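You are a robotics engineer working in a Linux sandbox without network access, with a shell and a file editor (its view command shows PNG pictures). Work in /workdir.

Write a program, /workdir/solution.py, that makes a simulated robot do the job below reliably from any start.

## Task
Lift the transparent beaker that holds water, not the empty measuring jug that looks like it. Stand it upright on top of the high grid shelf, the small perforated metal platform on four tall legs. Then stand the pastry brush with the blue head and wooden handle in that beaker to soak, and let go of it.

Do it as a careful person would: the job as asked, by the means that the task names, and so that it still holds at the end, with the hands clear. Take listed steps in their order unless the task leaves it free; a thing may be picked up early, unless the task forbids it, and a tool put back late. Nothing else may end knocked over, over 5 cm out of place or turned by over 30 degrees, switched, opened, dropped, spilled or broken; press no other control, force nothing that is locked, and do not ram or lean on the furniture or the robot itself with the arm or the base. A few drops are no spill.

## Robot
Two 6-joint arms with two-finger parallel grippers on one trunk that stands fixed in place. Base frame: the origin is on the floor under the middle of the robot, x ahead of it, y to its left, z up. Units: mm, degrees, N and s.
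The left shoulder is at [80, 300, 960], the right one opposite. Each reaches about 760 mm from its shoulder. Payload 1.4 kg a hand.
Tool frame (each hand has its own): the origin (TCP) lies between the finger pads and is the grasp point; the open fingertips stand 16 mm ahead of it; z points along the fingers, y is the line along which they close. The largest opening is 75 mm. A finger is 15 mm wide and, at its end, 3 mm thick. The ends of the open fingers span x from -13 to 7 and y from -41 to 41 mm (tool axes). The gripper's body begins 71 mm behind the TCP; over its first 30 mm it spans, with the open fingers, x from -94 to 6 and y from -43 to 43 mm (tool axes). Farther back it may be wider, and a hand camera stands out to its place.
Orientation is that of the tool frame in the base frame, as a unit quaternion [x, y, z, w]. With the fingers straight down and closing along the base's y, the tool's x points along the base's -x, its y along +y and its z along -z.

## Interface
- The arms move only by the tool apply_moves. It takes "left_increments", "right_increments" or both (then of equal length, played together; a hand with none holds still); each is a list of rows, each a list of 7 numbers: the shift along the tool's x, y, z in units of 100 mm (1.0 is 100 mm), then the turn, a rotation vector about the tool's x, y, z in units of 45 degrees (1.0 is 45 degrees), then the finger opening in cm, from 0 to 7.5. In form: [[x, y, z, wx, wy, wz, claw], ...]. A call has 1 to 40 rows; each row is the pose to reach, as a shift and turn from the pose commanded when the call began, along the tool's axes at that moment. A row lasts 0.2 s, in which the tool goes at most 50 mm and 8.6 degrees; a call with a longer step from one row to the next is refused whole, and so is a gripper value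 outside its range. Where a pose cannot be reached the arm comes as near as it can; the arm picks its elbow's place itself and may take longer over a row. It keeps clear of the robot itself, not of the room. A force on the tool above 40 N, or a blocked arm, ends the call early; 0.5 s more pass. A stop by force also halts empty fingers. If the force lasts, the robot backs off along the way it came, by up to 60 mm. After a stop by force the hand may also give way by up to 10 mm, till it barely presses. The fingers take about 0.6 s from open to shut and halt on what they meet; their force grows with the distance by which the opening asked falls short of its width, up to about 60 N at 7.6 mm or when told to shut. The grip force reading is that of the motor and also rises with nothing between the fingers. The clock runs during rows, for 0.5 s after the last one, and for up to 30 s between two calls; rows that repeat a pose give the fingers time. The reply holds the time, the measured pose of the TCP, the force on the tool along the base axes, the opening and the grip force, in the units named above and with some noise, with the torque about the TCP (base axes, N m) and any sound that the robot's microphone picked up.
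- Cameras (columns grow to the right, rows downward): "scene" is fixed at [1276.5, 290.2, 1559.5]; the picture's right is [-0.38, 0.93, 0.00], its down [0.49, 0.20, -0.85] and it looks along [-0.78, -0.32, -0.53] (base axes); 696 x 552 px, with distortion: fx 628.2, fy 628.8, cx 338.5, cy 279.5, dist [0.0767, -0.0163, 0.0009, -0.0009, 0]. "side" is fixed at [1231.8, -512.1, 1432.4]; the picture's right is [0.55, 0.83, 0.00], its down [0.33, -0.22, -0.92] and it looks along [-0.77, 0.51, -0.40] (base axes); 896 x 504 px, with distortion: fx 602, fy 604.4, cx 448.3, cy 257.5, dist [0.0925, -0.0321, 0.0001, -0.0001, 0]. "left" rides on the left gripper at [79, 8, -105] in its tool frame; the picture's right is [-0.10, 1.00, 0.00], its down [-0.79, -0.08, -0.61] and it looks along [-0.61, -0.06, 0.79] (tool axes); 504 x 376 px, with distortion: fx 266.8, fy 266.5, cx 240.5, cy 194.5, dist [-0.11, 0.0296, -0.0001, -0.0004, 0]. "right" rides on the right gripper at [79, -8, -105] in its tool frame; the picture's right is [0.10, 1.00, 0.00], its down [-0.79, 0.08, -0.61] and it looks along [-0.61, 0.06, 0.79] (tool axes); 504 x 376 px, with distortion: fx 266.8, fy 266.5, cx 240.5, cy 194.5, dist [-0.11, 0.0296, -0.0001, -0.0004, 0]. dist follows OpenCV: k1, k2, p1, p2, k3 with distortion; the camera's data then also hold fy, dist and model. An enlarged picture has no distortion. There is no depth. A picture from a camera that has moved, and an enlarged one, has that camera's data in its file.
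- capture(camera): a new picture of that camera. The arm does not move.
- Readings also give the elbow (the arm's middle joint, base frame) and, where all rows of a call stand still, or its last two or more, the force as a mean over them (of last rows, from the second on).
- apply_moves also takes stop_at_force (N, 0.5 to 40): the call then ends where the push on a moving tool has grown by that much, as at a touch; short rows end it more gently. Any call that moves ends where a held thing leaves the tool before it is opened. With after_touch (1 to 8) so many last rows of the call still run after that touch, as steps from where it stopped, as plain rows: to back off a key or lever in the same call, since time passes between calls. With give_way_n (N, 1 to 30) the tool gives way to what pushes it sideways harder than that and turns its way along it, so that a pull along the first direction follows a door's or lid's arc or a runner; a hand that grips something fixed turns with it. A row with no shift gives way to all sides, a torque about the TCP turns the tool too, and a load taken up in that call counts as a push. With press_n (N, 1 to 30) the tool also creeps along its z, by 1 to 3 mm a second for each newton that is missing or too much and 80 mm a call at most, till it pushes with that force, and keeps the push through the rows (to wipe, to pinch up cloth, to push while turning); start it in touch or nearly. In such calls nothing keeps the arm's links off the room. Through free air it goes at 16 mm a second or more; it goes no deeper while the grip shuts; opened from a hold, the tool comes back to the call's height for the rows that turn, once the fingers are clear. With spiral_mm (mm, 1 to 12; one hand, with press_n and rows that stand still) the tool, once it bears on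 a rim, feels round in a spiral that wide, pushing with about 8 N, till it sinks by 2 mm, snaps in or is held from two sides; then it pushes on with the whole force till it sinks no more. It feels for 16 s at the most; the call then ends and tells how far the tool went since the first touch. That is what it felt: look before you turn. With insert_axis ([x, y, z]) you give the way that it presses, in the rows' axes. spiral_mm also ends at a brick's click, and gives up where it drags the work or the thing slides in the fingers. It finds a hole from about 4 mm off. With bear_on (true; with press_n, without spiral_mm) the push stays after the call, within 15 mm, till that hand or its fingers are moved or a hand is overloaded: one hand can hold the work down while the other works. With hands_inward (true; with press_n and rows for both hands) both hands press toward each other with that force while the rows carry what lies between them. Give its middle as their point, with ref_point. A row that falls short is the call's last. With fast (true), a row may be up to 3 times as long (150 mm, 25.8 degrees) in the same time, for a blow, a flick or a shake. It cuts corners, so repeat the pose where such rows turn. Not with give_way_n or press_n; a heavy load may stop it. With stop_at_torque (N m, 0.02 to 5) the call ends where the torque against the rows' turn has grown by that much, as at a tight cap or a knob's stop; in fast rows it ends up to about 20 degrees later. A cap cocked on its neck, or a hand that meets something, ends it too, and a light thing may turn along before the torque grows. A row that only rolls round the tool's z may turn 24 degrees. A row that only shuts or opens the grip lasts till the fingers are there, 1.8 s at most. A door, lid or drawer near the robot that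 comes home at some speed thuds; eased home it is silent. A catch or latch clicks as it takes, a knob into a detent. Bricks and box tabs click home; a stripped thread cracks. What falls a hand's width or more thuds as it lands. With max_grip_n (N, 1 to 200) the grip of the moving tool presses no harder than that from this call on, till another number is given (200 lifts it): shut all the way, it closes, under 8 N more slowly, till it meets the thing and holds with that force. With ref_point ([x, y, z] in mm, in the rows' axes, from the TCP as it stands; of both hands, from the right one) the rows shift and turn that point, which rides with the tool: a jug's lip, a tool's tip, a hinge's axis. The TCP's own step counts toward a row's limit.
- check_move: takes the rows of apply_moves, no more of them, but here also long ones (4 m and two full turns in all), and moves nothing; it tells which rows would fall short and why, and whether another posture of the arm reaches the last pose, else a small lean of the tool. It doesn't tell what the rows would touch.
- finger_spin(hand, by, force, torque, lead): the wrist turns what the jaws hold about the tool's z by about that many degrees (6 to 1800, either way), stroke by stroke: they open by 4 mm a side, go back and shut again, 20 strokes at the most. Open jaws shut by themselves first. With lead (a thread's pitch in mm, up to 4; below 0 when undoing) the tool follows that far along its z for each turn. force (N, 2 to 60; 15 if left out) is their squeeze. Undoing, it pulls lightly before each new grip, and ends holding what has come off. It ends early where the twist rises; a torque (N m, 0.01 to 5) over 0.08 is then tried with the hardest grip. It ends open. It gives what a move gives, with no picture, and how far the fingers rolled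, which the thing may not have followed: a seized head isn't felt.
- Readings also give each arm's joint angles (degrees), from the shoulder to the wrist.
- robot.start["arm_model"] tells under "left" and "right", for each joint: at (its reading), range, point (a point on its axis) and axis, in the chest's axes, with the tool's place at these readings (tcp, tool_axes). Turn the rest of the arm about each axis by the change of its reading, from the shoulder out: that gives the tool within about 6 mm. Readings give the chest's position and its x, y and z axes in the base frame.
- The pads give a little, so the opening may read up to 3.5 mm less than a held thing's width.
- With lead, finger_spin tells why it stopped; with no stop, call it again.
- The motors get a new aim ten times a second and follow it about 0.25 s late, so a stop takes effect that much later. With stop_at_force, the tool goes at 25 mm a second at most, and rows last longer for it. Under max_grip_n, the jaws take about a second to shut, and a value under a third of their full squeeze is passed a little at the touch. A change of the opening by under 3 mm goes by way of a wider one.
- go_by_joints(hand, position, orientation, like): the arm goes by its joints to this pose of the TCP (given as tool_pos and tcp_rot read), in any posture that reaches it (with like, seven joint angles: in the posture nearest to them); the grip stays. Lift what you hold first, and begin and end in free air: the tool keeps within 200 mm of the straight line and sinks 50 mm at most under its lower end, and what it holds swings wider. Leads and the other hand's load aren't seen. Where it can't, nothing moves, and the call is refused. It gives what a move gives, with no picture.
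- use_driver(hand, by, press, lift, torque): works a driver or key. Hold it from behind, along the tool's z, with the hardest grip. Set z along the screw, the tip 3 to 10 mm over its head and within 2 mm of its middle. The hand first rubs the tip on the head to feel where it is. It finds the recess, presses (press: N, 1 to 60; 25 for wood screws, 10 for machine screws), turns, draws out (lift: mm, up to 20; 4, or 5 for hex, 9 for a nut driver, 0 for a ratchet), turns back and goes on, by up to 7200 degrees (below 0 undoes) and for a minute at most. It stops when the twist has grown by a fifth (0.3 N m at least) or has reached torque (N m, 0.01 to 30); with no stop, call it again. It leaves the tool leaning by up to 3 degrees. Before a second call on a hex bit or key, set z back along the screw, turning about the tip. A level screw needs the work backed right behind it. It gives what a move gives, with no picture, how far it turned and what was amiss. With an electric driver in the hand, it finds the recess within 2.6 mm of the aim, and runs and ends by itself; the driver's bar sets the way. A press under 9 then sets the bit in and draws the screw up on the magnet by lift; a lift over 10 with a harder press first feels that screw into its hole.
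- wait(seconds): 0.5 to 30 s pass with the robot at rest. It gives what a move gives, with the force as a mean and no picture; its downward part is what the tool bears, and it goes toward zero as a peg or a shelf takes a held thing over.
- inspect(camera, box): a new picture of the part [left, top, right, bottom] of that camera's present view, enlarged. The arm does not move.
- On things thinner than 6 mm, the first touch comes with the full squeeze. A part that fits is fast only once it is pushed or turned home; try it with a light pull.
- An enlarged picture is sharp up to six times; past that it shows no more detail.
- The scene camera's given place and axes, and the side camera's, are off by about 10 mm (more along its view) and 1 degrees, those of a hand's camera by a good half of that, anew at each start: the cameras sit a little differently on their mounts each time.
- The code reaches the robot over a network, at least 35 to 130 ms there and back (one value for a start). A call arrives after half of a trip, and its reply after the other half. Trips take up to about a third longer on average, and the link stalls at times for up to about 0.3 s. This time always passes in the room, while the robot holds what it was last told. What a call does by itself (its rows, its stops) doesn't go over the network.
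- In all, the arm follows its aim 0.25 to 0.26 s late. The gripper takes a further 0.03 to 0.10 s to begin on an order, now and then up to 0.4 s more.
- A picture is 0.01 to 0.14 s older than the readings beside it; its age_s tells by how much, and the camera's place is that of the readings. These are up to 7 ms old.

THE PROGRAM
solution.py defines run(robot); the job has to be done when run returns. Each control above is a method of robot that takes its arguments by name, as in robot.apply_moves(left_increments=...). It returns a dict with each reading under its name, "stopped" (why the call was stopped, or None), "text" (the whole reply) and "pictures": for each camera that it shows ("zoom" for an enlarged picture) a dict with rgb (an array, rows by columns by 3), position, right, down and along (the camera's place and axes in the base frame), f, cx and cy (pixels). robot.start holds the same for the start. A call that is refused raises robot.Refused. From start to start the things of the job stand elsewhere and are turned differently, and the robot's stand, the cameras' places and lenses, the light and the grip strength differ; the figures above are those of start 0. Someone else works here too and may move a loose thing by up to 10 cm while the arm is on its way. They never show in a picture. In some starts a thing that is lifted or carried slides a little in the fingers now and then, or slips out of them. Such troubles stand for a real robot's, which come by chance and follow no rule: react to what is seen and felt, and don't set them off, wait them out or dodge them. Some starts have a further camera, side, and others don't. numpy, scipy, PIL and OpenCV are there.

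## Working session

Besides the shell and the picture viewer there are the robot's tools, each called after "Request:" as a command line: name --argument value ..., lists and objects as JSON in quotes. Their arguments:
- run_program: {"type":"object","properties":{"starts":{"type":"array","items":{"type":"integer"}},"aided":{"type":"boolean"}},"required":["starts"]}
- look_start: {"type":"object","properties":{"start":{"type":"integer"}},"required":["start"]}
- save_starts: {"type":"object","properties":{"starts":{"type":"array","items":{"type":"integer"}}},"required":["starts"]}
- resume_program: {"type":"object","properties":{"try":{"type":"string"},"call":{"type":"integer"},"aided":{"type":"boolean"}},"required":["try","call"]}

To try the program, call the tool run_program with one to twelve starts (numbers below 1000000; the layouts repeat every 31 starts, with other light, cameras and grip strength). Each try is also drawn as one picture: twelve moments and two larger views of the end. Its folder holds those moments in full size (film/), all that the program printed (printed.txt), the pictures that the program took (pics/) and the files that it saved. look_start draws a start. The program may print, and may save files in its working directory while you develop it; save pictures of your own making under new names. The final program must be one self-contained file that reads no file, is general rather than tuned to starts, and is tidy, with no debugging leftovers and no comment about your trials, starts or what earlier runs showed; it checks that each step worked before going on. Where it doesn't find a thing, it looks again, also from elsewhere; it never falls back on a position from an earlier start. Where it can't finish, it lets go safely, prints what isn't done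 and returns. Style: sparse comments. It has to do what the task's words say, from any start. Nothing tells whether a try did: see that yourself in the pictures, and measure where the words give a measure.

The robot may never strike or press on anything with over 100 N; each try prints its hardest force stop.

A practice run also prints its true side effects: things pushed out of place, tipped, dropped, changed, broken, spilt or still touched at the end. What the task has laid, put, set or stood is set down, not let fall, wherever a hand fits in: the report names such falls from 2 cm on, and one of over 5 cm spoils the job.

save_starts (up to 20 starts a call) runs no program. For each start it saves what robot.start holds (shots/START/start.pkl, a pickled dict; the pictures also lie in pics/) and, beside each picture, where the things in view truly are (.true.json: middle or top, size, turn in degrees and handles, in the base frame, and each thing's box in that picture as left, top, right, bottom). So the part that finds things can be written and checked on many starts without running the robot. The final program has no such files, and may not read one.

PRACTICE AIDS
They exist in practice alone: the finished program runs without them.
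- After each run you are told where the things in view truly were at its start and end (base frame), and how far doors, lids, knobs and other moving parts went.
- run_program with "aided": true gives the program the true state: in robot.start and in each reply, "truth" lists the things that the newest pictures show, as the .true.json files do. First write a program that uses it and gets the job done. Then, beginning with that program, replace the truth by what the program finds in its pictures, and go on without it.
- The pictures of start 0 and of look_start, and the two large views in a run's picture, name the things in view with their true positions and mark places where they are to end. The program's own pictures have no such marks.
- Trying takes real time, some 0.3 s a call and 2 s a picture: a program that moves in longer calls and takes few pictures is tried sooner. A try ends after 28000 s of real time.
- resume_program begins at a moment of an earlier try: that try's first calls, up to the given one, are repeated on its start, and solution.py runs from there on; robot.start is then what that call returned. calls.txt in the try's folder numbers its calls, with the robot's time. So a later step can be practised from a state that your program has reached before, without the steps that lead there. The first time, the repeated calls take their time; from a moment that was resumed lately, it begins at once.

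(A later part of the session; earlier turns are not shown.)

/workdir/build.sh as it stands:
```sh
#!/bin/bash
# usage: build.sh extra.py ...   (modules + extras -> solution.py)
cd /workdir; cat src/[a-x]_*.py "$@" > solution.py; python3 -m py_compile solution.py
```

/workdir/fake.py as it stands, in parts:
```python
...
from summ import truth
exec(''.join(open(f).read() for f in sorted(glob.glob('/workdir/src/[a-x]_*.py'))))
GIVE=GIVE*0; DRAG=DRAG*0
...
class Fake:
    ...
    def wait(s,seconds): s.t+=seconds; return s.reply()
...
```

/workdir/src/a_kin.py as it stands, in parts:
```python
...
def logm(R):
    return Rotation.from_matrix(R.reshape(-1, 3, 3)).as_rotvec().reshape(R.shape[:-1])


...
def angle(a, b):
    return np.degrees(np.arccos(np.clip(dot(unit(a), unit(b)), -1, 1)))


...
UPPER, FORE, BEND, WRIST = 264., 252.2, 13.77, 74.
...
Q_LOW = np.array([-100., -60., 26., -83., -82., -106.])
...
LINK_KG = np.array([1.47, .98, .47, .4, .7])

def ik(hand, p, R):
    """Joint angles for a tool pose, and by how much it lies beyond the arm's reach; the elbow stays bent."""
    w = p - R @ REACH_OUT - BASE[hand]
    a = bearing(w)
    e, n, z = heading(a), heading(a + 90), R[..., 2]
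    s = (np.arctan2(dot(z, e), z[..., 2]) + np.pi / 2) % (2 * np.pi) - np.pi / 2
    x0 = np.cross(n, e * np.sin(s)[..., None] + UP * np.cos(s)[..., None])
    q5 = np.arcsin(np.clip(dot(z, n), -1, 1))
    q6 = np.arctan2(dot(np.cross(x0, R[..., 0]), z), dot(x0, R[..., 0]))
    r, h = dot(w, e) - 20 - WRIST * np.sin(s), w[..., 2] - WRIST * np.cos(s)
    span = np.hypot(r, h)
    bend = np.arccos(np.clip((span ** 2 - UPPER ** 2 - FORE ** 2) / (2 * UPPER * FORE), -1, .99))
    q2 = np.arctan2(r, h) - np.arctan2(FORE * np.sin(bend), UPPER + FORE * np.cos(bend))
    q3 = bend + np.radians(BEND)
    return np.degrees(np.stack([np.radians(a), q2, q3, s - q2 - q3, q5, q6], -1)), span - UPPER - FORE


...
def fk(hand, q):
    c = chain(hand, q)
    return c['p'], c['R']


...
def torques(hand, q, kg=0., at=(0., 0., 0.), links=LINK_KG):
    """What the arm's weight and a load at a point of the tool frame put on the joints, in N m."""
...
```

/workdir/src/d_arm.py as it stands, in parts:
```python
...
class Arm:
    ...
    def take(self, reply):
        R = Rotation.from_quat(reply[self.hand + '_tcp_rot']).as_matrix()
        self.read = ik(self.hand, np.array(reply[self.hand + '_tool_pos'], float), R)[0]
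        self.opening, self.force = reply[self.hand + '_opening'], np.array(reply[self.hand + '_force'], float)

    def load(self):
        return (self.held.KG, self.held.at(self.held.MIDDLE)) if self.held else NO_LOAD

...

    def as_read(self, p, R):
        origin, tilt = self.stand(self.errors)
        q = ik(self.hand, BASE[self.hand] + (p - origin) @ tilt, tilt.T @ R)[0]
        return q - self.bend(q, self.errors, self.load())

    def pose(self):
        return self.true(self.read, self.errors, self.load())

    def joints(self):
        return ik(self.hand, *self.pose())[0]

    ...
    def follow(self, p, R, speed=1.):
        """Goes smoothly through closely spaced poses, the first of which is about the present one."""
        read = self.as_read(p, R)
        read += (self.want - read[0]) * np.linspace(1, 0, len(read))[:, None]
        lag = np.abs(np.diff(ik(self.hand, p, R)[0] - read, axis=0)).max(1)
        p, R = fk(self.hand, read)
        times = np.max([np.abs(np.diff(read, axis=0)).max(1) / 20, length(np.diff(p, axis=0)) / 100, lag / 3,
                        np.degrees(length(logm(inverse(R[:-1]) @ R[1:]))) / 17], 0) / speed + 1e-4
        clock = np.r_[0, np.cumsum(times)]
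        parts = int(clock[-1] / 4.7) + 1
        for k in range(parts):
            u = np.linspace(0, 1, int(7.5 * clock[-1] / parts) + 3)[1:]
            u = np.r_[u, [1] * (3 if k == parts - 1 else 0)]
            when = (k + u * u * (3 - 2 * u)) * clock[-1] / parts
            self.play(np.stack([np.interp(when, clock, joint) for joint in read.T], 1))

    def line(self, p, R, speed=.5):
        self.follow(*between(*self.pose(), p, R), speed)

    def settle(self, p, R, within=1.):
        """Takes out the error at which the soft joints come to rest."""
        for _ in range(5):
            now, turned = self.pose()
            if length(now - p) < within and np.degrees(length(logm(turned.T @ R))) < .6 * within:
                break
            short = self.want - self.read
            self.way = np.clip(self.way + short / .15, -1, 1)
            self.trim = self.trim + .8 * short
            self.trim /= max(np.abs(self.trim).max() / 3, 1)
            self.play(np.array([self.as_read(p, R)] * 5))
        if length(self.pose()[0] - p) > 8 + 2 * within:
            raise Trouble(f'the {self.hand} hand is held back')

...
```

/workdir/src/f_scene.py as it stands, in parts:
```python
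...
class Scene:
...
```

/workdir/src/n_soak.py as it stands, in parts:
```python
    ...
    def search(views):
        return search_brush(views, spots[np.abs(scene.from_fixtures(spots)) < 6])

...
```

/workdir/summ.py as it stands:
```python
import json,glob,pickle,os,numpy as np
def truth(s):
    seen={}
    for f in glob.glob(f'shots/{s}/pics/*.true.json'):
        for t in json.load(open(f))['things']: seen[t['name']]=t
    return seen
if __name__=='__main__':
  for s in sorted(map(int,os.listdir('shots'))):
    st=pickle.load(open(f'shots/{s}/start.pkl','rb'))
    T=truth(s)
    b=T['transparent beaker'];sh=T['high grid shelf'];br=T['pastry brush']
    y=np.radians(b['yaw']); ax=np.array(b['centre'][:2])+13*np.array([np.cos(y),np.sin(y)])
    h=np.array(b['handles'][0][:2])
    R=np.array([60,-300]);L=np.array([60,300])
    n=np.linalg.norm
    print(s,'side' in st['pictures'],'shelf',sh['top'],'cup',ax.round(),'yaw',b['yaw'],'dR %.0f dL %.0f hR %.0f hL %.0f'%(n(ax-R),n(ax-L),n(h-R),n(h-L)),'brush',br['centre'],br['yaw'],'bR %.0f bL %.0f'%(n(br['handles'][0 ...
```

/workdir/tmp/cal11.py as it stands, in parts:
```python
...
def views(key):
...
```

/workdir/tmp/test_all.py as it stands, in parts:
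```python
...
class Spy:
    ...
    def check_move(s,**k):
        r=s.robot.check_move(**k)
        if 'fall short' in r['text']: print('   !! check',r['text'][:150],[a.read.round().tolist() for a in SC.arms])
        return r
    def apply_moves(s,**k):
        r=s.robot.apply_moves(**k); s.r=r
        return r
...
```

```bash
cd /workdir && cat > tmp/t_sync.py <<'EOF'

def run(robot):
    np.set_printoptions(suppress=True,precision=1,linewidth=200)
    sc=Scene(robot)
    def tour(arm):
        s=1 if arm.hand=='left' else -1
        for q in ([0,-5,80,70,0,0],[-30*s,30,60,20,20*s,10],[-30*s,50,35,10,20*s,10],[-30*s,55,27,10,20*s,10],[-30*s,30,60,20,20*s,10],[0,-5,80,70,0,0]):
            try: arm.follow(*fk(arm.hand,np.linspace(arm.joints(),q,40)))
            except Trouble as e: print(e)
            r=robot.wait(seconds=1.); arm.take(r); j=np.array(r[arm.hand+'_joint angles'])
            print('  want',arm.want,'read-want',arm.read-arm.want,'joints',j,'dp',fk(arm.hand,arm.read)[0]-fk(arm.hand,arm.want)[0])
        return j
    for arm in sc.arms:
        print(arm.hand); j=tour(arm)
        p,R=fk(arm.hand,arm.aim)
        r=robot.go_by_joints(hand=arm.hand,position=p.tolist(),orientation=Rotation.from_matrix(R).as_quat().tolist(),like=j.tolist())
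        print(r['time'],r['stopped'],r['text'].split('\n')[-2:]); arm.take(r); print('  read-want',arm.read-arm.want)
        tour(arm)
EOF
./build.sh tmp/t_sync.py
```

```text
(no output)
```

Request:
run_program --starts '[61]' --aided true

```text
start 61: the program ran to its end; ended at 152 s after 74 calls; force stops 0; side effects: none; picture: runs/034_start61/film.png
truly, at the start (base frame, mm): transparent beaker middle [720.0, 10.0, 928.0], turned 177.0 degrees; high grid shelf top [581.0, -202.0, 1041.0], turned 0.0 degrees; pastry brush middle [520.0, 46.0, 866.0], turned 98.0 degrees; beaker top [707.0, 11.0, 877.0], turned 177.0 degrees; measuring cup middle [707.0, 346.0, 877.0], turned 0.0 degrees; measuring cup middle [771.0, 158.0, 875.0], turned 63.0 degrees; measuring cup middle [778.0, 163.0, 882.0], turned 63.0 degrees; wax paper box lid middle [722.0, 570.0, 919.0], turned to 18.6 degrees (shut 0.0, open 130.0); wax paper box middle [719.0, 582.0, 886.0], turned 18.0 degrees; wax paper roll middle [718.0, 584.0, 883.0], turned 18.0 degrees
truly, at the end (base frame, mm): transparent beaker middle [720.0, 10.0, 928.0], turned 177.0 degrees; high grid shelf top [581.0, -202.0, 1041.0], turned 0.0 degrees; pastry brush middle [520.0, 46.0, 866.0], turned 98.0 degrees; beaker top [707.0, 11.0, 877.0], turned 177.0 degrees; measuring cup middle [707.0, 346.0, 877.0], turned 0.0 degrees
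truly, parts that move: wax paper box lid turns from 0 (shut) to 130 (open) degrees: 18.6 at the start, 18.6 to 18.6 on the way, 18.6 at the end; upright clamp handle slides from 0 (shut) to -43 (open) mm: 0 at the start, 0 to 0 on the way, 0 at the end
.   -9.4] dp [-1.8 -1.   4.3]
  want [-29.9  54.4  27.7   9.4  19.7   9.5] read-want [-0.2  2.8 -1.8  1.1  0.3 -0.2] joints [ 30.1  57.7   0.   25.1  10.9 110.   -9.3] dp [  4.7  -5.5 -22.8]
  want [-29.8  30.1  59.6  20.   19.6   9.7] read-want [-0.1  0.2  1.6 -0.5 -0.   0.3] joints [ 29.8  30.3   0.   61.3  19.2 109.5  -9.9] dp [ -0.3  -0.5 -12.2]
  want [ 0.2 -4.1 79.  70.2 -0.2  0.3] read-want [-0.1 -0.4  0.4 -0.3  0.1 -0.2] joints [-0.1 -4.5  0.  79.4 69.8 89.9 -0.1] dp [-0.5 -0.3  0.8]
right
  want [ 0.2 -4.1 79.  70.2 -0.2  0.3] read-want [ 0.3 -0.4  0.3  0.  -0.5  0.2] joints [ 0.4 -4.5  0.  79.4 70.2 90.6  0.5] dp [-1.9  0.3  0.2]
  want [ 29.8  30.6  58.8  20.3 -19.9  10.4] read-want [ 0.1  0.4 -0.5  0.6  0.1  0.1] joints [ 30.   31.    0.   58.2  20.9 109.9  10.5] dp [-0.3  1.6 -2. ]
  want [ 29.9  50.6  33.5  10.4 -20.   10.5] read-want [ 0.1  0.1 -0.1 -0.4 -0.1  0.3] joints [ 30.   50.7   0.   33.5   9.9 110.   10.7] dp [-0.2  2.   1.4]
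  want [ 29.9  55.8  25.   10.7 -20.   10.5] read-want [ 0.1 -0.1 -0.1  0.2 -0.1  0.4] joints [ 30.   56.1   0.   24.2  11.2 110.   10.8] dp [-1.4  1.2  2. ]
  want [ 29.8  30.6  58.8  20.3 -19.9  10.4] read-want [ 0.1 -0.  -0.  -0.1  0.1  0.2] joints [ 30.   30.7   0.   58.6  20.3 109.7  10.6] dp [-0.5  2.1  0.7]
  want [ 0.2 -4.1 79.  70.2 -0.2  0.3] read-want [ 0.1 -0.4  0.4 -0.3 -0.3 -0.2] joints [ 0.4 -4.3  0.  79.2 70.  90.5  0.1] dp [-0.4 -0.3  0.3]
116.2 None ['chest position: [-0.1, -0.0, 960.0]', 'chest axes: [[1.0, 0.0, 0.0], [0.0, 1.0, 0.0], [0.0, 0.0, 1.0]]']
  read-want [ 0.  -0.2  0.2 -0.  -0.1 -0.2]
  want [ 0.2 -4.1 79.  70.2 -0.2  0.3] read-want [ 0.1 -0.3  0.3 -0.  -0.3 -0.2] joints [ 0.3 -4.3  0.  79.3 70.2 90.5  0.1] dp [-1.  -0.5  0. ]
  want [ 29.8  30.6  58.8  20.3 -19.9  10.4] read-want [ 0.1  0.1 -0.2 -0.   0.   0. ] joints [ 29.9  30.9   0.   58.4  20.4 109.8  10.4] dp [0.3 1.  0.6]
  want [ 29.9  50.6  33.5  10.4 -20.   10.5] read-want [ 0.1 -0.4  0.7 -0.6  0.1  0.2] joints [ 29.9  50.5   0.   33.8  10.  109.9  10.8] dp [-0.6  1.   1.2]
  want [ 29.9  55.8  25.   10.7 -20.   10.5] read-want [ 0.  -0.4  0.4 -0.2  0.2  0.4] joints [ 29.9  55.7   0.   25.   10.6 109.9  10.7] dp [-1.   0.8  2. ]
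  want [ 29.8  30.6  58.8  20.3 -19.9  10.4] read-want [0.2 0.1 0.4 0.1 0.  0.2] joints [ 30.   30.8   0.   59.2  20.3 109.8  10.6] dp [-1.   1.7 -4.6]
  want [ 0.2 -4.1 79.  70.2 -0.2  0.3] read-want [-0.1 -0.3  0.2 -0.1  0.  -0.2] joints [ 0.1 -4.5  0.  79.4 69.9 90.2  0.1] dp [-0.7 -0.5  1. ]
```

```bash
cd /workdir && cat runs/034_start61/printed.txt | cut -c1-220 | head -12
```

```text
left
  want [ 0.2 -4.1 79.  70.2 -0.2  0.3] read-want [ 0.1 -0.2  0.   0.1  0.3  0.1] joints [-0.3 -4.3  0.  79.1 70.3 90.  -0.5] dp [-1.2  1.4  0.7]
  want [-29.8  30.1  59.6  20.   19.6   9.7] read-want [-0.   0.3 -0.5  0.3  0.1 -0.2] joints [ 29.8  30.4   0.   59.1  20.1 109.6  -9.5] dp [ 0.5 -0.6  0. ]
  want [-29.9  49.7  35.2   9.6  19.7   9.6] read-want [-0.2  0.  -0.4 -0.8  0.1 -0.2] joints [ 30.1  50.1   0.   34.1   9.2 109.9  -9.4] dp [-0.4 -2.4  5.7]
  want [-29.9  54.4  27.7   9.4  19.7   9.5] read-want [-0.2  1.3 -0.  -0.1  0.3 -0.1] joints [ 30.1  56.1   0.   27.1   9.6 109.9  -9.4] dp [  2.8  -3.8 -15.4]
  want [-29.8  30.1  59.6  20.   19.6   9.7] read-want [-0.1 -0.1  1.   0.6 -0.1  0.3] joints [ 29.8  30.1   0.   60.5  20.5 109.4 -10. ] dp [-2.4  0.6 -9.1]
  want [ 0.2 -4.1 79.  70.2 -0.2  0.3] read-want [-0.1 -0.6  0.7 -0.5  0.2 -0.2] joints [-0.2 -4.8  0.  79.9 69.6 89.9 -0.3] dp [-1.2  0.   0.3]
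39.8 None ['chest position: [-0.1, -0.0, 960.0]', 'chest axes: [[1.0, 0.0, 0.0], [0.0, 1.0, 0.0], [0.0, 0.0, 1.0]]']
  read-want [-0.1 -0.6  0.7 -0.5  0.2 -0.2]
  want [ 0.2 -4.1 79.  70.2 -0.2  0.3] read-want [-0.1 -0.7  0.7 -0.5  0.2 -0.2] joints [-0.2 -4.8  0.  79.9 69.6 89.9 -0.3] dp [-1.3  0.1  0.2]
  want [-29.8  30.1  59.6  20.   19.6   9.7] read-want [-0.   0.2 -0.1 -0.2  0.2  0.2] joints [ 29.8  30.4   0.   59.4  19.6 109.7  -9.8] dp [ 1.1 -0.3 -0.3]
  want [-29.9  49.7  35.2   9.6  19.7   9.6] read-want [-0.2 -0.1 -0.5  0.3  0.3 -0.1] joints [ 30.1  49.9   0.   34.1  10.3 110.   -9.4] dp [-1.8 -1.   4.3]
```

```bash
cd /workdir && cat > tmp/q8.py <<'EOF'
import sys; sys.path.insert(0,'/workdir')
from fake import *
for name in ('032_start61','032_start39'):
    D=pickle.load(open(f'runs/{name}/views.pkl','rb'))
    for v in D['views'][-2:]:
        print(name,v['hand'],'read',v['read'],'read p',fk(v['hand'],v['read'])[0],'true p',v['tool'][0],'z',v['tool'][1][:,2].round(2).tolist())
    print(np.array(D['errors'])[:,:11])
print(fk('left',[-35.8,69.9,16.1,18,23.7,-1])[0])
EOF
python tmp/q8.py; grep -h -B3 -A1 'was blocked' runs/028_start18/printed.txt runs/023_start28/printed.txt | cut -c1-260
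```

```text
032_start61 left read [-36.6  50.6  64.5 -13.4  22.8  -2.1] read p [648.5 -58.3 988.9] true p [ 620.5  -68.7 1011.1] z [0.97, -0.21, -0.09]
032_start61 left read [-35.6  64.4  36.8  10.6  21.6   0.2] read p [670.  -61.3 960. ] true p [645.9 -74.5 980.1] z [0.95, -0.2, -0.25]
[[-0.6 -0.4  0.4 -7.   1.9 -0.6 -1.2  0.9 -1.8  0.1 -0.5]
 [ 0.  -0.6  0.1  3.4  0.2 -2.8  3.8 -4.1 -2.2  0.1 -0.4]]
032_start39 right read [ 24.2  39.4  83.2 -33.   13.5   2.8] read p [ 647.     9.2 1040.6] true p [ 665.5    1.2 1014.8] z [0.77, 0.63, -0.09]
032_start39 right read [ 26.4  48.2  65.9 -15.    9.2  -5.3] read p [ 671.8   28.7 1008.8] true p [688.   18.5 984.1] z [0.77, 0.59, -0.25]
[[-0.1 -0.3  0.3 -3.   2.6 -1.9 -0.9 -2.8 -1.1 -0.2 -0.8]
 [-0.4 -0.2  0.4  5.6  2.  -2.9  3.5 -0.4 -2.9 -0.3 -1.7]]
[ 680.8  -66.  1030.1]
    sight ev 0.80 handle 0.84/1.00 moved [8.  6.  0.9] tilt 5
    hover true [747.0, -13.0, 912.0] 108.0 7  open left 5.2
    borne  open left 5.2
the left arm was stopped: stopped in row 24 (left hand): the arm was blocked; the commanded pose is now the measured one
    found seen [739.6 -17.5 876.7] 108 views 29 true [740.0, -15.0, 877.0] 108.0 0 
--
{'stopped': 'stopped in row 27 (left hand): the arm was blocked; the commanded pose is now the measured one', 'time': 450.4, 'left_tool_pos': [644.6, -45.3, 1294.4], 'left_tcp_rot': [0.024, 0.586, -0.213, 0.781], 'left_force': [-4.1, 2.6, 0.0], 'left_moment': 
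```

```bash
cd /workdir && cat > tmp/t_res.py <<'EOF'

def run(robot):
    np.set_printoptions(suppress=True,precision=1,linewidth=200)
    def show(r): print(r['time'],r['left_tool_pos'],r['left_joint angles'],r['left_force'],r['stopped'])
    show(robot.start)
    for k in range(3): show(robot.wait(seconds=.5))
    for k in range(3): show(robot.apply_moves(left_increments=[[0,0,0,0,0,0,2.4]]*2))
    for d in (.01,.02,.03,.04,.06,.08,.1,.15):
        print(d,robot.check_move(left_increments=[[0,0,d,0,0,0,2.4]])['text'][:160])
EOF
cat src/a_kin.py tmp/t_res.py > solution.py
```

```text
(no output)
```

Request:
resume_program --try "032_start61" --call 196 --aided true

```text
start 61: the program ran to its end; ended at 398 s after 14 calls; force stops 0; side effects: beaker is still touched; picture: runs/035_start61/film.png
truly, at the start (base frame, mm): transparent beaker middle [720.0, 10.0, 928.0], turned 177.0 degrees; high grid shelf top [581.0, -202.0, 1041.0], turned 0.0 degrees; pastry brush middle [520.0, 46.0, 866.0], turned 98.0 degrees; beaker top [707.0, 11.0, 877.0], turned 177.0 degrees; measuring cup middle [707.0, 346.0, 877.0], turned 0.0 degrees; measuring cup middle [771.0, 158.0, 875.0], turned 63.0 degrees; measuring cup middle [778.0, 163.0, 882.0], turned 63.0 degrees; wax paper box lid middle [722.0, 570.0, 919.0], turned to 18.6 degrees (shut 0.0, open 130.0); wax paper box middle [719.0, 582.0, 886.0], turned 18.0 degrees; wax paper roll middle [718.0, 584.0, 883.0], turned 18.0 degrees
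truly, at the end (base frame, mm): transparent beaker middle [663.0, -29.0, 928.0], turned 123.0 degrees; high grid shelf top [581.0, -202.0, 1041.0], turned 0.0 degrees; pastry brush middle [520.0, 46.0, 866.0], turned 98.0 degrees; beaker top [656.0, -17.0, 877.0], turned 123.0 degrees; measuring cup middle [778.0, 163.0, 882.0], turned 63.0 degrees; measuring cup middle [771.0, 158.0, 875.0], turned 63.0 degrees; screwdriver middle [908.0, 225.0, 928.0], turned 0.0 degrees; measuring cup middle [707.0, 346.0, 877.0], turned 0.0 degrees
truly, parts that move: wax paper box lid turns from 0 (shut) to 130 (open) degrees: 18.6 at the start, 18.6 to 18.6 on the way, 18.6 at the end; upright clamp screw turns from 0 (shut) to 3700 (open) degrees: 7.3 at the start, 7.3 to 7.3 on the way, 7.3 at the end; upright clamp handle slides from 0 (shut) to -43 (open) mm: 0 at the start, 0 to 0 on the way, 0 at the end; upright clamp pad slides from -58 (shut) to 42 (open) mm: 0.1 at the start, 0.1 to 0.1 on the way, 0.1 at the end
390.4 [670.9, -58.0, 922.5] [35.9, 75.9, 0.0, 18.4, 23.1, 114.3, 0.7] [5.5, -4.8, -1.7] None
391.6 [671.9, -59.0, 933.7] [35.9, 75.1, 0.0, 18.3, 22.9, 114.2, 0.7] [5.6, -3.5, -1.3] None
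392.7 [673.8, -60.2, 940.1] [35.9, 74.8, 0.0, 18.3, 22.0, 114.3, 0.7] [5.9, -3.6, -2.2] None
393.9 [681.2, -65.7, 975.3] [35.9, 73.5, 0.0, 17.4, 18.3, 114.3, 0.7] [4.1, -2.4, 1.4] None
394.9 [682.4, -66.5, 979.6] [35.9, 73.2, 0.0, 17.7, 17.5, 114.3, 0.7] [3.8, -2.3, 1.7] None
396.0 [682.4, -66.5, 979.6] [35.9, 73.2, 0.0, 17.7, 17.5, 114.3, 0.7] [4.7, -2.5, 1.5] None
397.0 [682.3, -66.5, 979.6] [35.9, 73.2, 0.0, 17.8, 17.5, 114.3, 0.7] [3.7, -2.1, 1.2] None
0.01 every row is in reach
0.02 every row is in reach
0.03 every row is in reach
0.04 every row is in reach
0.06 left hand would fall short: row 1 (row 1: the arm is stretched; short by 5.0 mm and 0.0 degrees; no clear posture reaches the last pose from here; it does with 
0.08 left hand would fall short: row 1 (row 1: the arm is stretched; short by 7.0 mm and 0.0 degrees; no clear posture reaches the last pose from here; it does with 
0.1 left hand would fall short: row 1 (row 1: the arm is stretched; short by 9.0 mm and 0.0 degrees; no clear posture reaches the last pose from here; it does with 
0.15 left hand would fall short: row 1 (row 1: the arm is stretched; short by 14.0 mm and 0.0 degrees; no clear posture reaches the last pose from here; it does with
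```

```bash
cd /workdir && cat > tmp/t_res.py <<'EOF'

def run(robot):
    def show(r): print(r['time'],r['right_tool_pos'],r['right_joint angles'],r['right_force'],r['right_opening'],r['stopped'])
    show(robot.start)
    show(robot.wait(seconds=.5))
EOF
cat src/a_kin.py tmp/t_res.py > solution.py
```

```text
(no output)
```

Request:
resume_program --try "032_start39" --call 179 --aided true

```text
start 39: the program ran to its end; ended at 401 s after 1 calls; force stops 0; side effects: beaker is still touched; picture: runs/036_start39/film.png
truly, at the start (base frame, mm): transparent beaker middle [733.0, -25.0, 928.0], turned 173.0 degrees; high grid shelf top [631.0, -202.0, 1041.0], turned 0.0 degrees; pastry brush middle [592.0, 96.0, 866.0], turned -86.0 degrees; beaker top [720.0, -23.0, 877.0], turned 173.0 degrees; measuring cup middle [757.0, 346.0, 877.0], turned 0.0 degrees; measuring cup middle [821.0, 158.0, 875.0], turned 63.0 degrees
truly, at the end (base frame, mm): transparent beaker middle [731.0, -24.0, 928.0], turned 175.0 degrees; high grid shelf top [631.0, -202.0, 1041.0], turned 0.0 degrees; pastry brush middle [592.0, 96.0, 866.0], turned -86.0 degrees; beaker top [718.0, -22.0, 877.0], turned 175.0 degrees; measuring cup middle [828.0, 163.0, 882.0], turned 63.0 degrees; measuring cup middle [821.0, 158.0, 875.0], turned 63.0 degrees; screwdriver middle [958.0, 225.0, 928.0], turned 0.0 degrees; measuring cup middle [757.0, 346.0, 877.0], turned 0.0 degrees
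399.9 [670.3, 27.5, 1012.0] [26.3, 48.0, 0.0, 64.4, -11.8, 80.2, -6.4] [-0.3, -0.3, -0.4] 5.2 stopped in row 9 (right hand): the arm was blocked; the commanded pose is now the measured one
400.9 [670.3, 27.5, 1012.0] [26.3, 48.0, 0.0, 64.4, -11.8, 80.2, -6.4] [-0.5, 0.2, 0.4] 5.2 None
```

```bash
cd /workdir && cat > tmp/t_res.py <<'EOF'

def run(robot):
    np.set_printoptions(suppress=True,precision=1,linewidth=200)
    def show(r): print(r['time'],r['right_tool_pos'],r['right_joint angles'],r['right_force'],r['right_opening'],r['stopped'])
    r=robot.start; show(r)
    q=ik('right',np.array(r['right_tool_pos']),Rotation.from_quat(r['right_tcp_rot']).as_matrix())[0]
    lead=-np.array([0,.66,.66,3.8,3.8,3.8])*torques('right',q,.35,(70,-45,35),0*LINK_KG)+np.array([0,-.68,-.38,-.38,0,0])
    print(lead,fk('right',q+lead)[0]-fk('right',q)[0])
    aim=q
    for k in range(1,9):
        aims=np.linspace(aim,q+lead*k/5,5)[[1,2,3,4,4,4,4]]
        (p0,R0),(p,R)=fk('right',aim),fk('right',aims)
        r=robot.apply_moves(right_increments=np.c_[(p-p0)@R0/100,logm(R0.T@R)/(np.pi/4),np.zeros(len(p))].tolist()); aim=aims[-1]
        print(k,(p[-1]-r['right_tool_pos']),end=' '); show(r)
        if r['stopped']: break
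EOF
cat src/a_kin.py tmp/t_res.py > solution.py
```

```text
(no output)
```

Request:
resume_program --try "032_start39" --call 177 --aided true

```text
start 39: the program ran to its end; ended at 407 s after 5 calls; force stops 0; side effects: beaker is still touched; picture: runs/037_start39/film.png
truly, at the start (base frame, mm): transparent beaker middle [733.0, -25.0, 928.0], turned 173.0 degrees; high grid shelf top [631.0, -202.0, 1041.0], turned 0.0 degrees; pastry brush middle [592.0, 96.0, 866.0], turned -86.0 degrees; beaker top [720.0, -23.0, 877.0], turned 173.0 degrees; measuring cup middle [757.0, 346.0, 877.0], turned 0.0 degrees; measuring cup middle [821.0, 158.0, 875.0], turned 63.0 degrees
truly, at the end (base frame, mm): transparent beaker middle [734.0, -21.0, 929.0], turned 175.0 degrees; high grid shelf top [631.0, -202.0, 1041.0], turned 0.0 degrees; pastry brush middle [592.0, 96.0, 866.0], turned -86.0 degrees; beaker top [721.0, -19.0, 878.0], turned 175.0 degrees; measuring cup middle [828.0, 163.0, 882.0], turned 63.0 degrees; measuring cup middle [821.0, 158.0, 875.0], turned 63.0 degrees; screwdriver middle [958.0, 225.0, 928.0], turned 0.0 degrees; measuring cup middle [757.0, 346.0, 877.0], turned 0.0 degrees
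396.9 [672.8, 29.8, 1010.2] [26.3, 48.7, 0.0, 64.5, -13.8, 80.3, -6.3] [-3.2, -1.9, 0.8] 5.8 None
[ 0.  -2.3 -1.5 -3.8 -0.  -0.7] [ 4.   1.2 55.4]
1 [1.  1.  9.9] 398.9 [673.0, 29.2, 1011.3] [26.3, 48.7, 0.0, 64.2, -13.2, 80.3, -6.4] [-0.4, -0.8, 1.6] 5.7 None
2 [ 1.7  1.6 20.2] 400.9 [673.3, 29.0, 1012.0] [26.3, 48.6, 0.0, 64.2, -13.3, 80.3, -6.4] [-0.1, -0.9, -0.7] 5.7 None
3 [ 2.5  1.7 30.4] 402.9 [673.3, 29.1, 1012.9] [26.3, 48.6, 0.0, 64.2, -13.3, 80.3, -6.6] [-4.6, -2.1, -1.9] 5.7 None
4 [ 3.1  1.4 39.9] 404.9 [673.3, 29.6, 1014.6] [26.3, 48.6, 0.0, 63.9, -13.2, 80.3, -6.5] [0.4, -0.4, -1.3] 5.1 None
5 [ 4.4  1.8 53.3] 407.3 [672.4, 29.2, 1012.3] [26.3, 48.6, 0.0, 63.8, -12.4, 80.1, -6.2] [-1.0, -0.5, -0.3] 5.1 stopped in row 7 (right hand): the arm was blocked; the commanded pose is now the measured one
```

```bash
cd /workdir && python - <<'EOF'
s=open('tmp/t_res.py').read()
s=s.replace("for k in range(1,9):","for k in (3,7,7.5,8,8.5,8.5,9,9.5):")
open('tmp/t_res.py','w').write(s)
EOF
cat src/a_kin.py tmp/t_res.py > solution.py
```

```text
(no output)
```

Request:
resume_program --try "032_start39" --call 177 --aided true

```text
start 39: the program ran to its end; ended at 401 s after 2 calls; force stops 0; side effects: beaker is still touched; picture: runs/038_start39/film.png
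truly, at the start (base frame, mm): transparent beaker middle [733.0, -25.0, 928.0], turned 173.0 degrees; high grid shelf top [631.0, -202.0, 1041.0], turned 0.0 degrees; pastry brush middle [592.0, 96.0, 866.0], turned -86.0 degrees; beaker top [720.0, -23.0, 877.0], turned 173.0 degrees; measuring cup middle [757.0, 346.0, 877.0], turned 0.0 degrees; measuring cup middle [821.0, 158.0, 875.0], turned 63.0 degrees
truly, at the end (base frame, mm): transparent beaker middle [734.0, -21.0, 929.0], turned 175.0 degrees; high grid shelf top [631.0, -202.0, 1041.0], turned 0.0 degrees; pastry brush middle [592.0, 96.0, 866.0], turned -86.0 degrees; beaker top [721.0, -19.0, 878.0], turned 175.0 degrees; measuring cup middle [828.0, 163.0, 882.0], turned 63.0 degrees; measuring cup middle [821.0, 158.0, 875.0], turned 63.0 degrees; screwdriver middle [958.0, 225.0, 928.0], turned 0.0 degrees; measuring cup middle [757.0, 346.0, 877.0], turned 0.0 degrees
396.9 [672.8, 29.8, 1010.2] [26.3, 48.7, 0.0, 64.5, -13.8, 80.3, -6.3] [-3.2, -1.9, 0.8] 5.8 None
[ 0.  -2.3 -1.5 -3.8 -0.  -0.7] [ 4.   1.2 55.4]
3 [ 2.8  1.5 30. ] 398.9 [673.0, 29.3, 1013.3] [26.3, 48.6, 0.0, 64.1, -13.3, 80.2, -6.6] [-4.9, -3.2, -1.8] 5.4 None
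7 [ 4.4  1.8 75.5] 401.4 [672.6, 29.0, 1012.6] [26.3, 48.6, 0.0, 63.8, -12.6, 80.1, -6.3] [-0.1, -0.6, -0.8] 5.3 stopped in row 7 (right hand): the arm was blocked; the commanded pose is now the measured one
```

```bash
cd /workdir && cat > tmp/t_res.py <<'EOF'

def run(robot):
    np.set_printoptions(suppress=True,precision=1,linewidth=200)
    def show(r): print(r['time'],r['right_tool_pos'],r['right_joint angles'],r['right_force'],r['right_opening'],r['stopped'])
    r=robot.start; show(r)
    q=ik('right',np.array(r['right_tool_pos']),Rotation.from_quat(r['right_tcp_rot']).as_matrix())[0]
    lead=-np.array([0,.66,.66,3.8,3.8,3.8])*torques('right',q,.35,(70,-45,35),0*LINK_KG)+np.array([0,-.68,-.38,-.38,0,0])
    aim=q
    def go(ks):
        nonlocal aim
        aims=q+np.outer(ks,lead)
        (p0,R0),(p,R)=fk('right',aim),fk('right',aims)
        r=robot.apply_moves(right_increments=np.c_[(p-p0)@R0/100,logm(R0.T@R)/(np.pi/4),np.zeros(len(p))].tolist()); aim=aims[-1]
        print(ks[-1],(p[-1]-r['right_tool_pos']),end=' '); show(r)
        return r['stopped']
    go([.3,.6,.85])
    for t in (2,4,8): r=robot.wait(seconds=t); show(r); print(r['right_mean force'])
    for k in np.arange(1,2.01,.125):
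        if go([k]): break
    show(robot.wait(seconds=2))
    go([k]*8)
EOF
cat src/a_kin.py tmp/t_res.py > solution.py
```

```text
(no output)
```

Request:
resume_program --try "032_start39" --call 177 --aided true

```text
start 39: the program ran to its end; ended at 421 s after 8 calls; force stops 0; side effects: beaker is still touched; picture: runs/039_start39/film.png
truly, at the start (base frame, mm): transparent beaker middle [733.0, -25.0, 928.0], turned 173.0 degrees; high grid shelf top [631.0, -202.0, 1041.0], turned 0.0 degrees; pastry brush middle [592.0, 96.0, 866.0], turned -86.0 degrees; beaker top [720.0, -23.0, 877.0], turned 173.0 degrees; measuring cup middle [757.0, 346.0, 877.0], turned 0.0 degrees; measuring cup middle [821.0, 158.0, 875.0], turned 63.0 degrees
truly, at the end (base frame, mm): transparent beaker middle [734.0, -20.0, 929.0], turned 175.0 degrees; high grid shelf top [631.0, -202.0, 1041.0], turned 0.0 degrees; pastry brush middle [592.0, 96.0, 866.0], turned -86.0 degrees; beaker top [722.0, -18.0, 878.0], turned 175.0 degrees; measuring cup middle [828.0, 163.0, 882.0], turned 63.0 degrees; measuring cup middle [821.0, 158.0, 875.0], turned 63.0 degrees; screwdriver middle [958.0, 225.0, 928.0], turned 0.0 degrees; measuring cup middle [757.0, 346.0, 877.0], turned 0.0 degrees
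396.9 [672.8, 29.8, 1010.2] [26.3, 48.7, 0.0, 64.5, -13.8, 80.3, -6.3] [-3.2, -1.9, 0.8] 5.8 None
0.85 [ 3.3  1.5 42.5] 398.1 [673.2, 29.5, 1014.8] [26.4, 48.5, 0.0, 64.2, -13.6, 80.3, -6.6] [-5.1, -2.9, -4.7] 5.5 None
400.7 [673.3, 29.4, 1014.6] [26.3, 48.5, 0.0, 64.2, -13.7, 80.3, -6.6] [-4.3, -2.8, -2.8] 5.5 None
[-3.76, -2.13, -3.43]
405.2 [673.4, 29.6, 1015.1] [26.3, 48.6, 0.0, 64.1, -13.6, 80.3, -6.6] [-0.1, -0.6, -2.8] 5.4 None
[-3.01, -1.69, -3.15]
413.8 [673.3, 29.8, 1015.0] [26.4, 48.6, 0.0, 64.1, -13.6, 80.3, -6.6] [-0.2, -0.3, -3.2] 5.4 None
[0.17, -0.05, -2.61]
1.0 [ 3.7  1.3 50.4] 414.6 [673.1, 29.7, 1015.2] [26.3, 48.5, 0.0, 64.1, -13.6, 80.1, -6.6] [-4.3, -1.2, -3.9] 5.4 None
1.125 [ 4.2  1.2 60.1] 415.9 [672.7, 29.8, 1012.5] [26.3, 48.6, 0.0, 64.0, -13.1, 80.0, -6.4] [-0.6, 0.1, -0.1] 5.5 stopped in row 1 (right hand): the arm was blocked; the commanded pose is now the measured one
418.6 [672.7, 29.8, 1012.5] [26.3, 48.6, 0.0, 64.0, -13.1, 80.0, -6.4] [-0.2, -0.3, -0.2] 5.5 None
1.125 [ 4.2  1.2 60.2] 420.8 [672.7, 29.8, 1012.4] [26.3, 48.6, 0.0, 64.0, -13.1, 80.0, -6.4] [-0.6, -0.4, -1.1] 5.5 None
```

```bash
cd /workdir && python - <<'EOF'
def sub(f,a,b,n=1):
    s=open(f).read(); assert s.count(a)==n,(f,a,s.count(a))
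    open(f,'w').write(s.replace(a,b))
sub('src/a_kin.py','''def ik(hand, p, R):
    """Joint angles for a tool pose, and by how much it lies beyond the arm's reach; the elbow stays bent."""''','''def ik(hand, p, R, straightest=18.):
    """Joint angles for a tool pose; if it lies too far, for the nearest one with the elbow at that angle."""''')
sub('src/a_kin.py',"""    span = np.hypot(r, h)
    bend = np.arccos(np.clip((span ** 2 - UPPER ** 2 - FORE ** 2) / (2 * UPPER * FORE), -1, .99))
""","""    bend = np.arccos(np.clip((r * r + h * h - UPPER ** 2 - FORE ** 2) / (2 * UPPER * FORE), -1, 1))
    bend = np.maximum(bend, np.radians(straightest - BEND))
""")
sub('src/a_kin.py',"q5, q6], -1)), span - UPPER - FORE","q5, q6], -1))")
import re,glob
for g in glob.glob('src/[a-x]_*.py'):
    s=open(g).read()
    for l in s.split('\n'):
        if re.search(r'\bik\(',l) and 'def ' not in l: print(g,l)
EOF
```

```text
src/d_arm.py         self.read = ik(self.hand, np.array(reply[self.hand + '_tool_pos'], float), R)[0]
src/d_arm.py         q = ik(self.hand, BASE[self.hand] + (p - origin) @ tilt, tilt.T @ R)[0]
src/d_arm.py         return ik(self.hand, *self.pose())[0]
src/d_arm.py         q = ik(self.hand, p, R)[0]
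src/d_arm.py         lag = np.abs(np.diff(ik(self.hand, p, R)[0] - read, axis=0)).max(1)
```

```bash
cd /workdir && python - <<'EOF'
def sub(f,a,b,n=1):
    s=open(f).read(); assert s.count(a)==n,(f,a,s.count(a))
    open(f,'w').write(s.replace(a,b))
f='src/d_arm.py'
sub(f,"float), R)[0]","float), R)")
sub(f,"    def as_read(self, p, R):","    def as_read(self, p, R, **limit):")
sub(f,"tilt.T @ R)[0]","tilt.T @ R, **limit)")
sub(f,"*self.pose())[0]\n","*self.pose())\n")
sub(f,"q = ik(self.hand, p, R)[0]","q = ik(self.hand, p, R)")
sub(f,"ik(self.hand, p, R)[0] - read","ik(self.hand, p, R) - read")
sub(f,"        read = self.as_read(p, R)\n","        read = self.as_read(p, R, straightest=Q_LOW[2])\n")
sub(f,"""        for _ in range(5):
            now, turned""","""        goal = self.as_read(p, R, straightest=Q_LOW[2])
        if np.abs(goal - self.want).max() > 1.5:
            self.line(p, R, .2)
        for _ in range(5):
            now, turned""")
sub(f,"np.array([self.as_read(p, R)] * 5)","np.array([goal] * 5)")
EOF
grep -n 'ik(' tmp/pl*.py fake.py tmp/dev_common.py tmp/test_all.py tmp/data.py; ./build.sh tmp/dev_common.py tmp/test_all.py; timeout 300 python tmp/pl1.py 18 26 30 | cut -c1-130
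```

```text
18 [764.4 -14.5] 106
    4.7 SHIFT left 24.0 pitch 7 -1.7 -2.3 q3 31 to [716.4  45.5] 61 ok 0.6
    8.3 shelf right 34.0 pitch 25 8.3 8.3 q3 60 to [ 631. -202.] 55 ok 0.8
26 [713.1 -34.1] -147
    3.0 SHIFT left 24.0 pitch 10 -0.6 -1.5 q3 27 to [665.1  25.9] -57 ok 1.1
    7.5 shelf right 34.0 pitch 20 8.4 7.5 q3 45 to [ 581. -202.] -40 ok 1.3
30 [707.   10.7] 177
    3.7 SHIFT left 24.0 pitch 17 4.2 3.5 q3 29 to [659.   -4.3] 102 ok 1.8
    3.7 SHIFT left 24.0 pitch 15 3.5 3.5 q3 67 to [659.   40.7] 42 ok 1.2
    9.1 shelf right 34.0 pitch 25 9.1 9.1 q3 90 to [ 581. -202.] 30 ok 1.3
```

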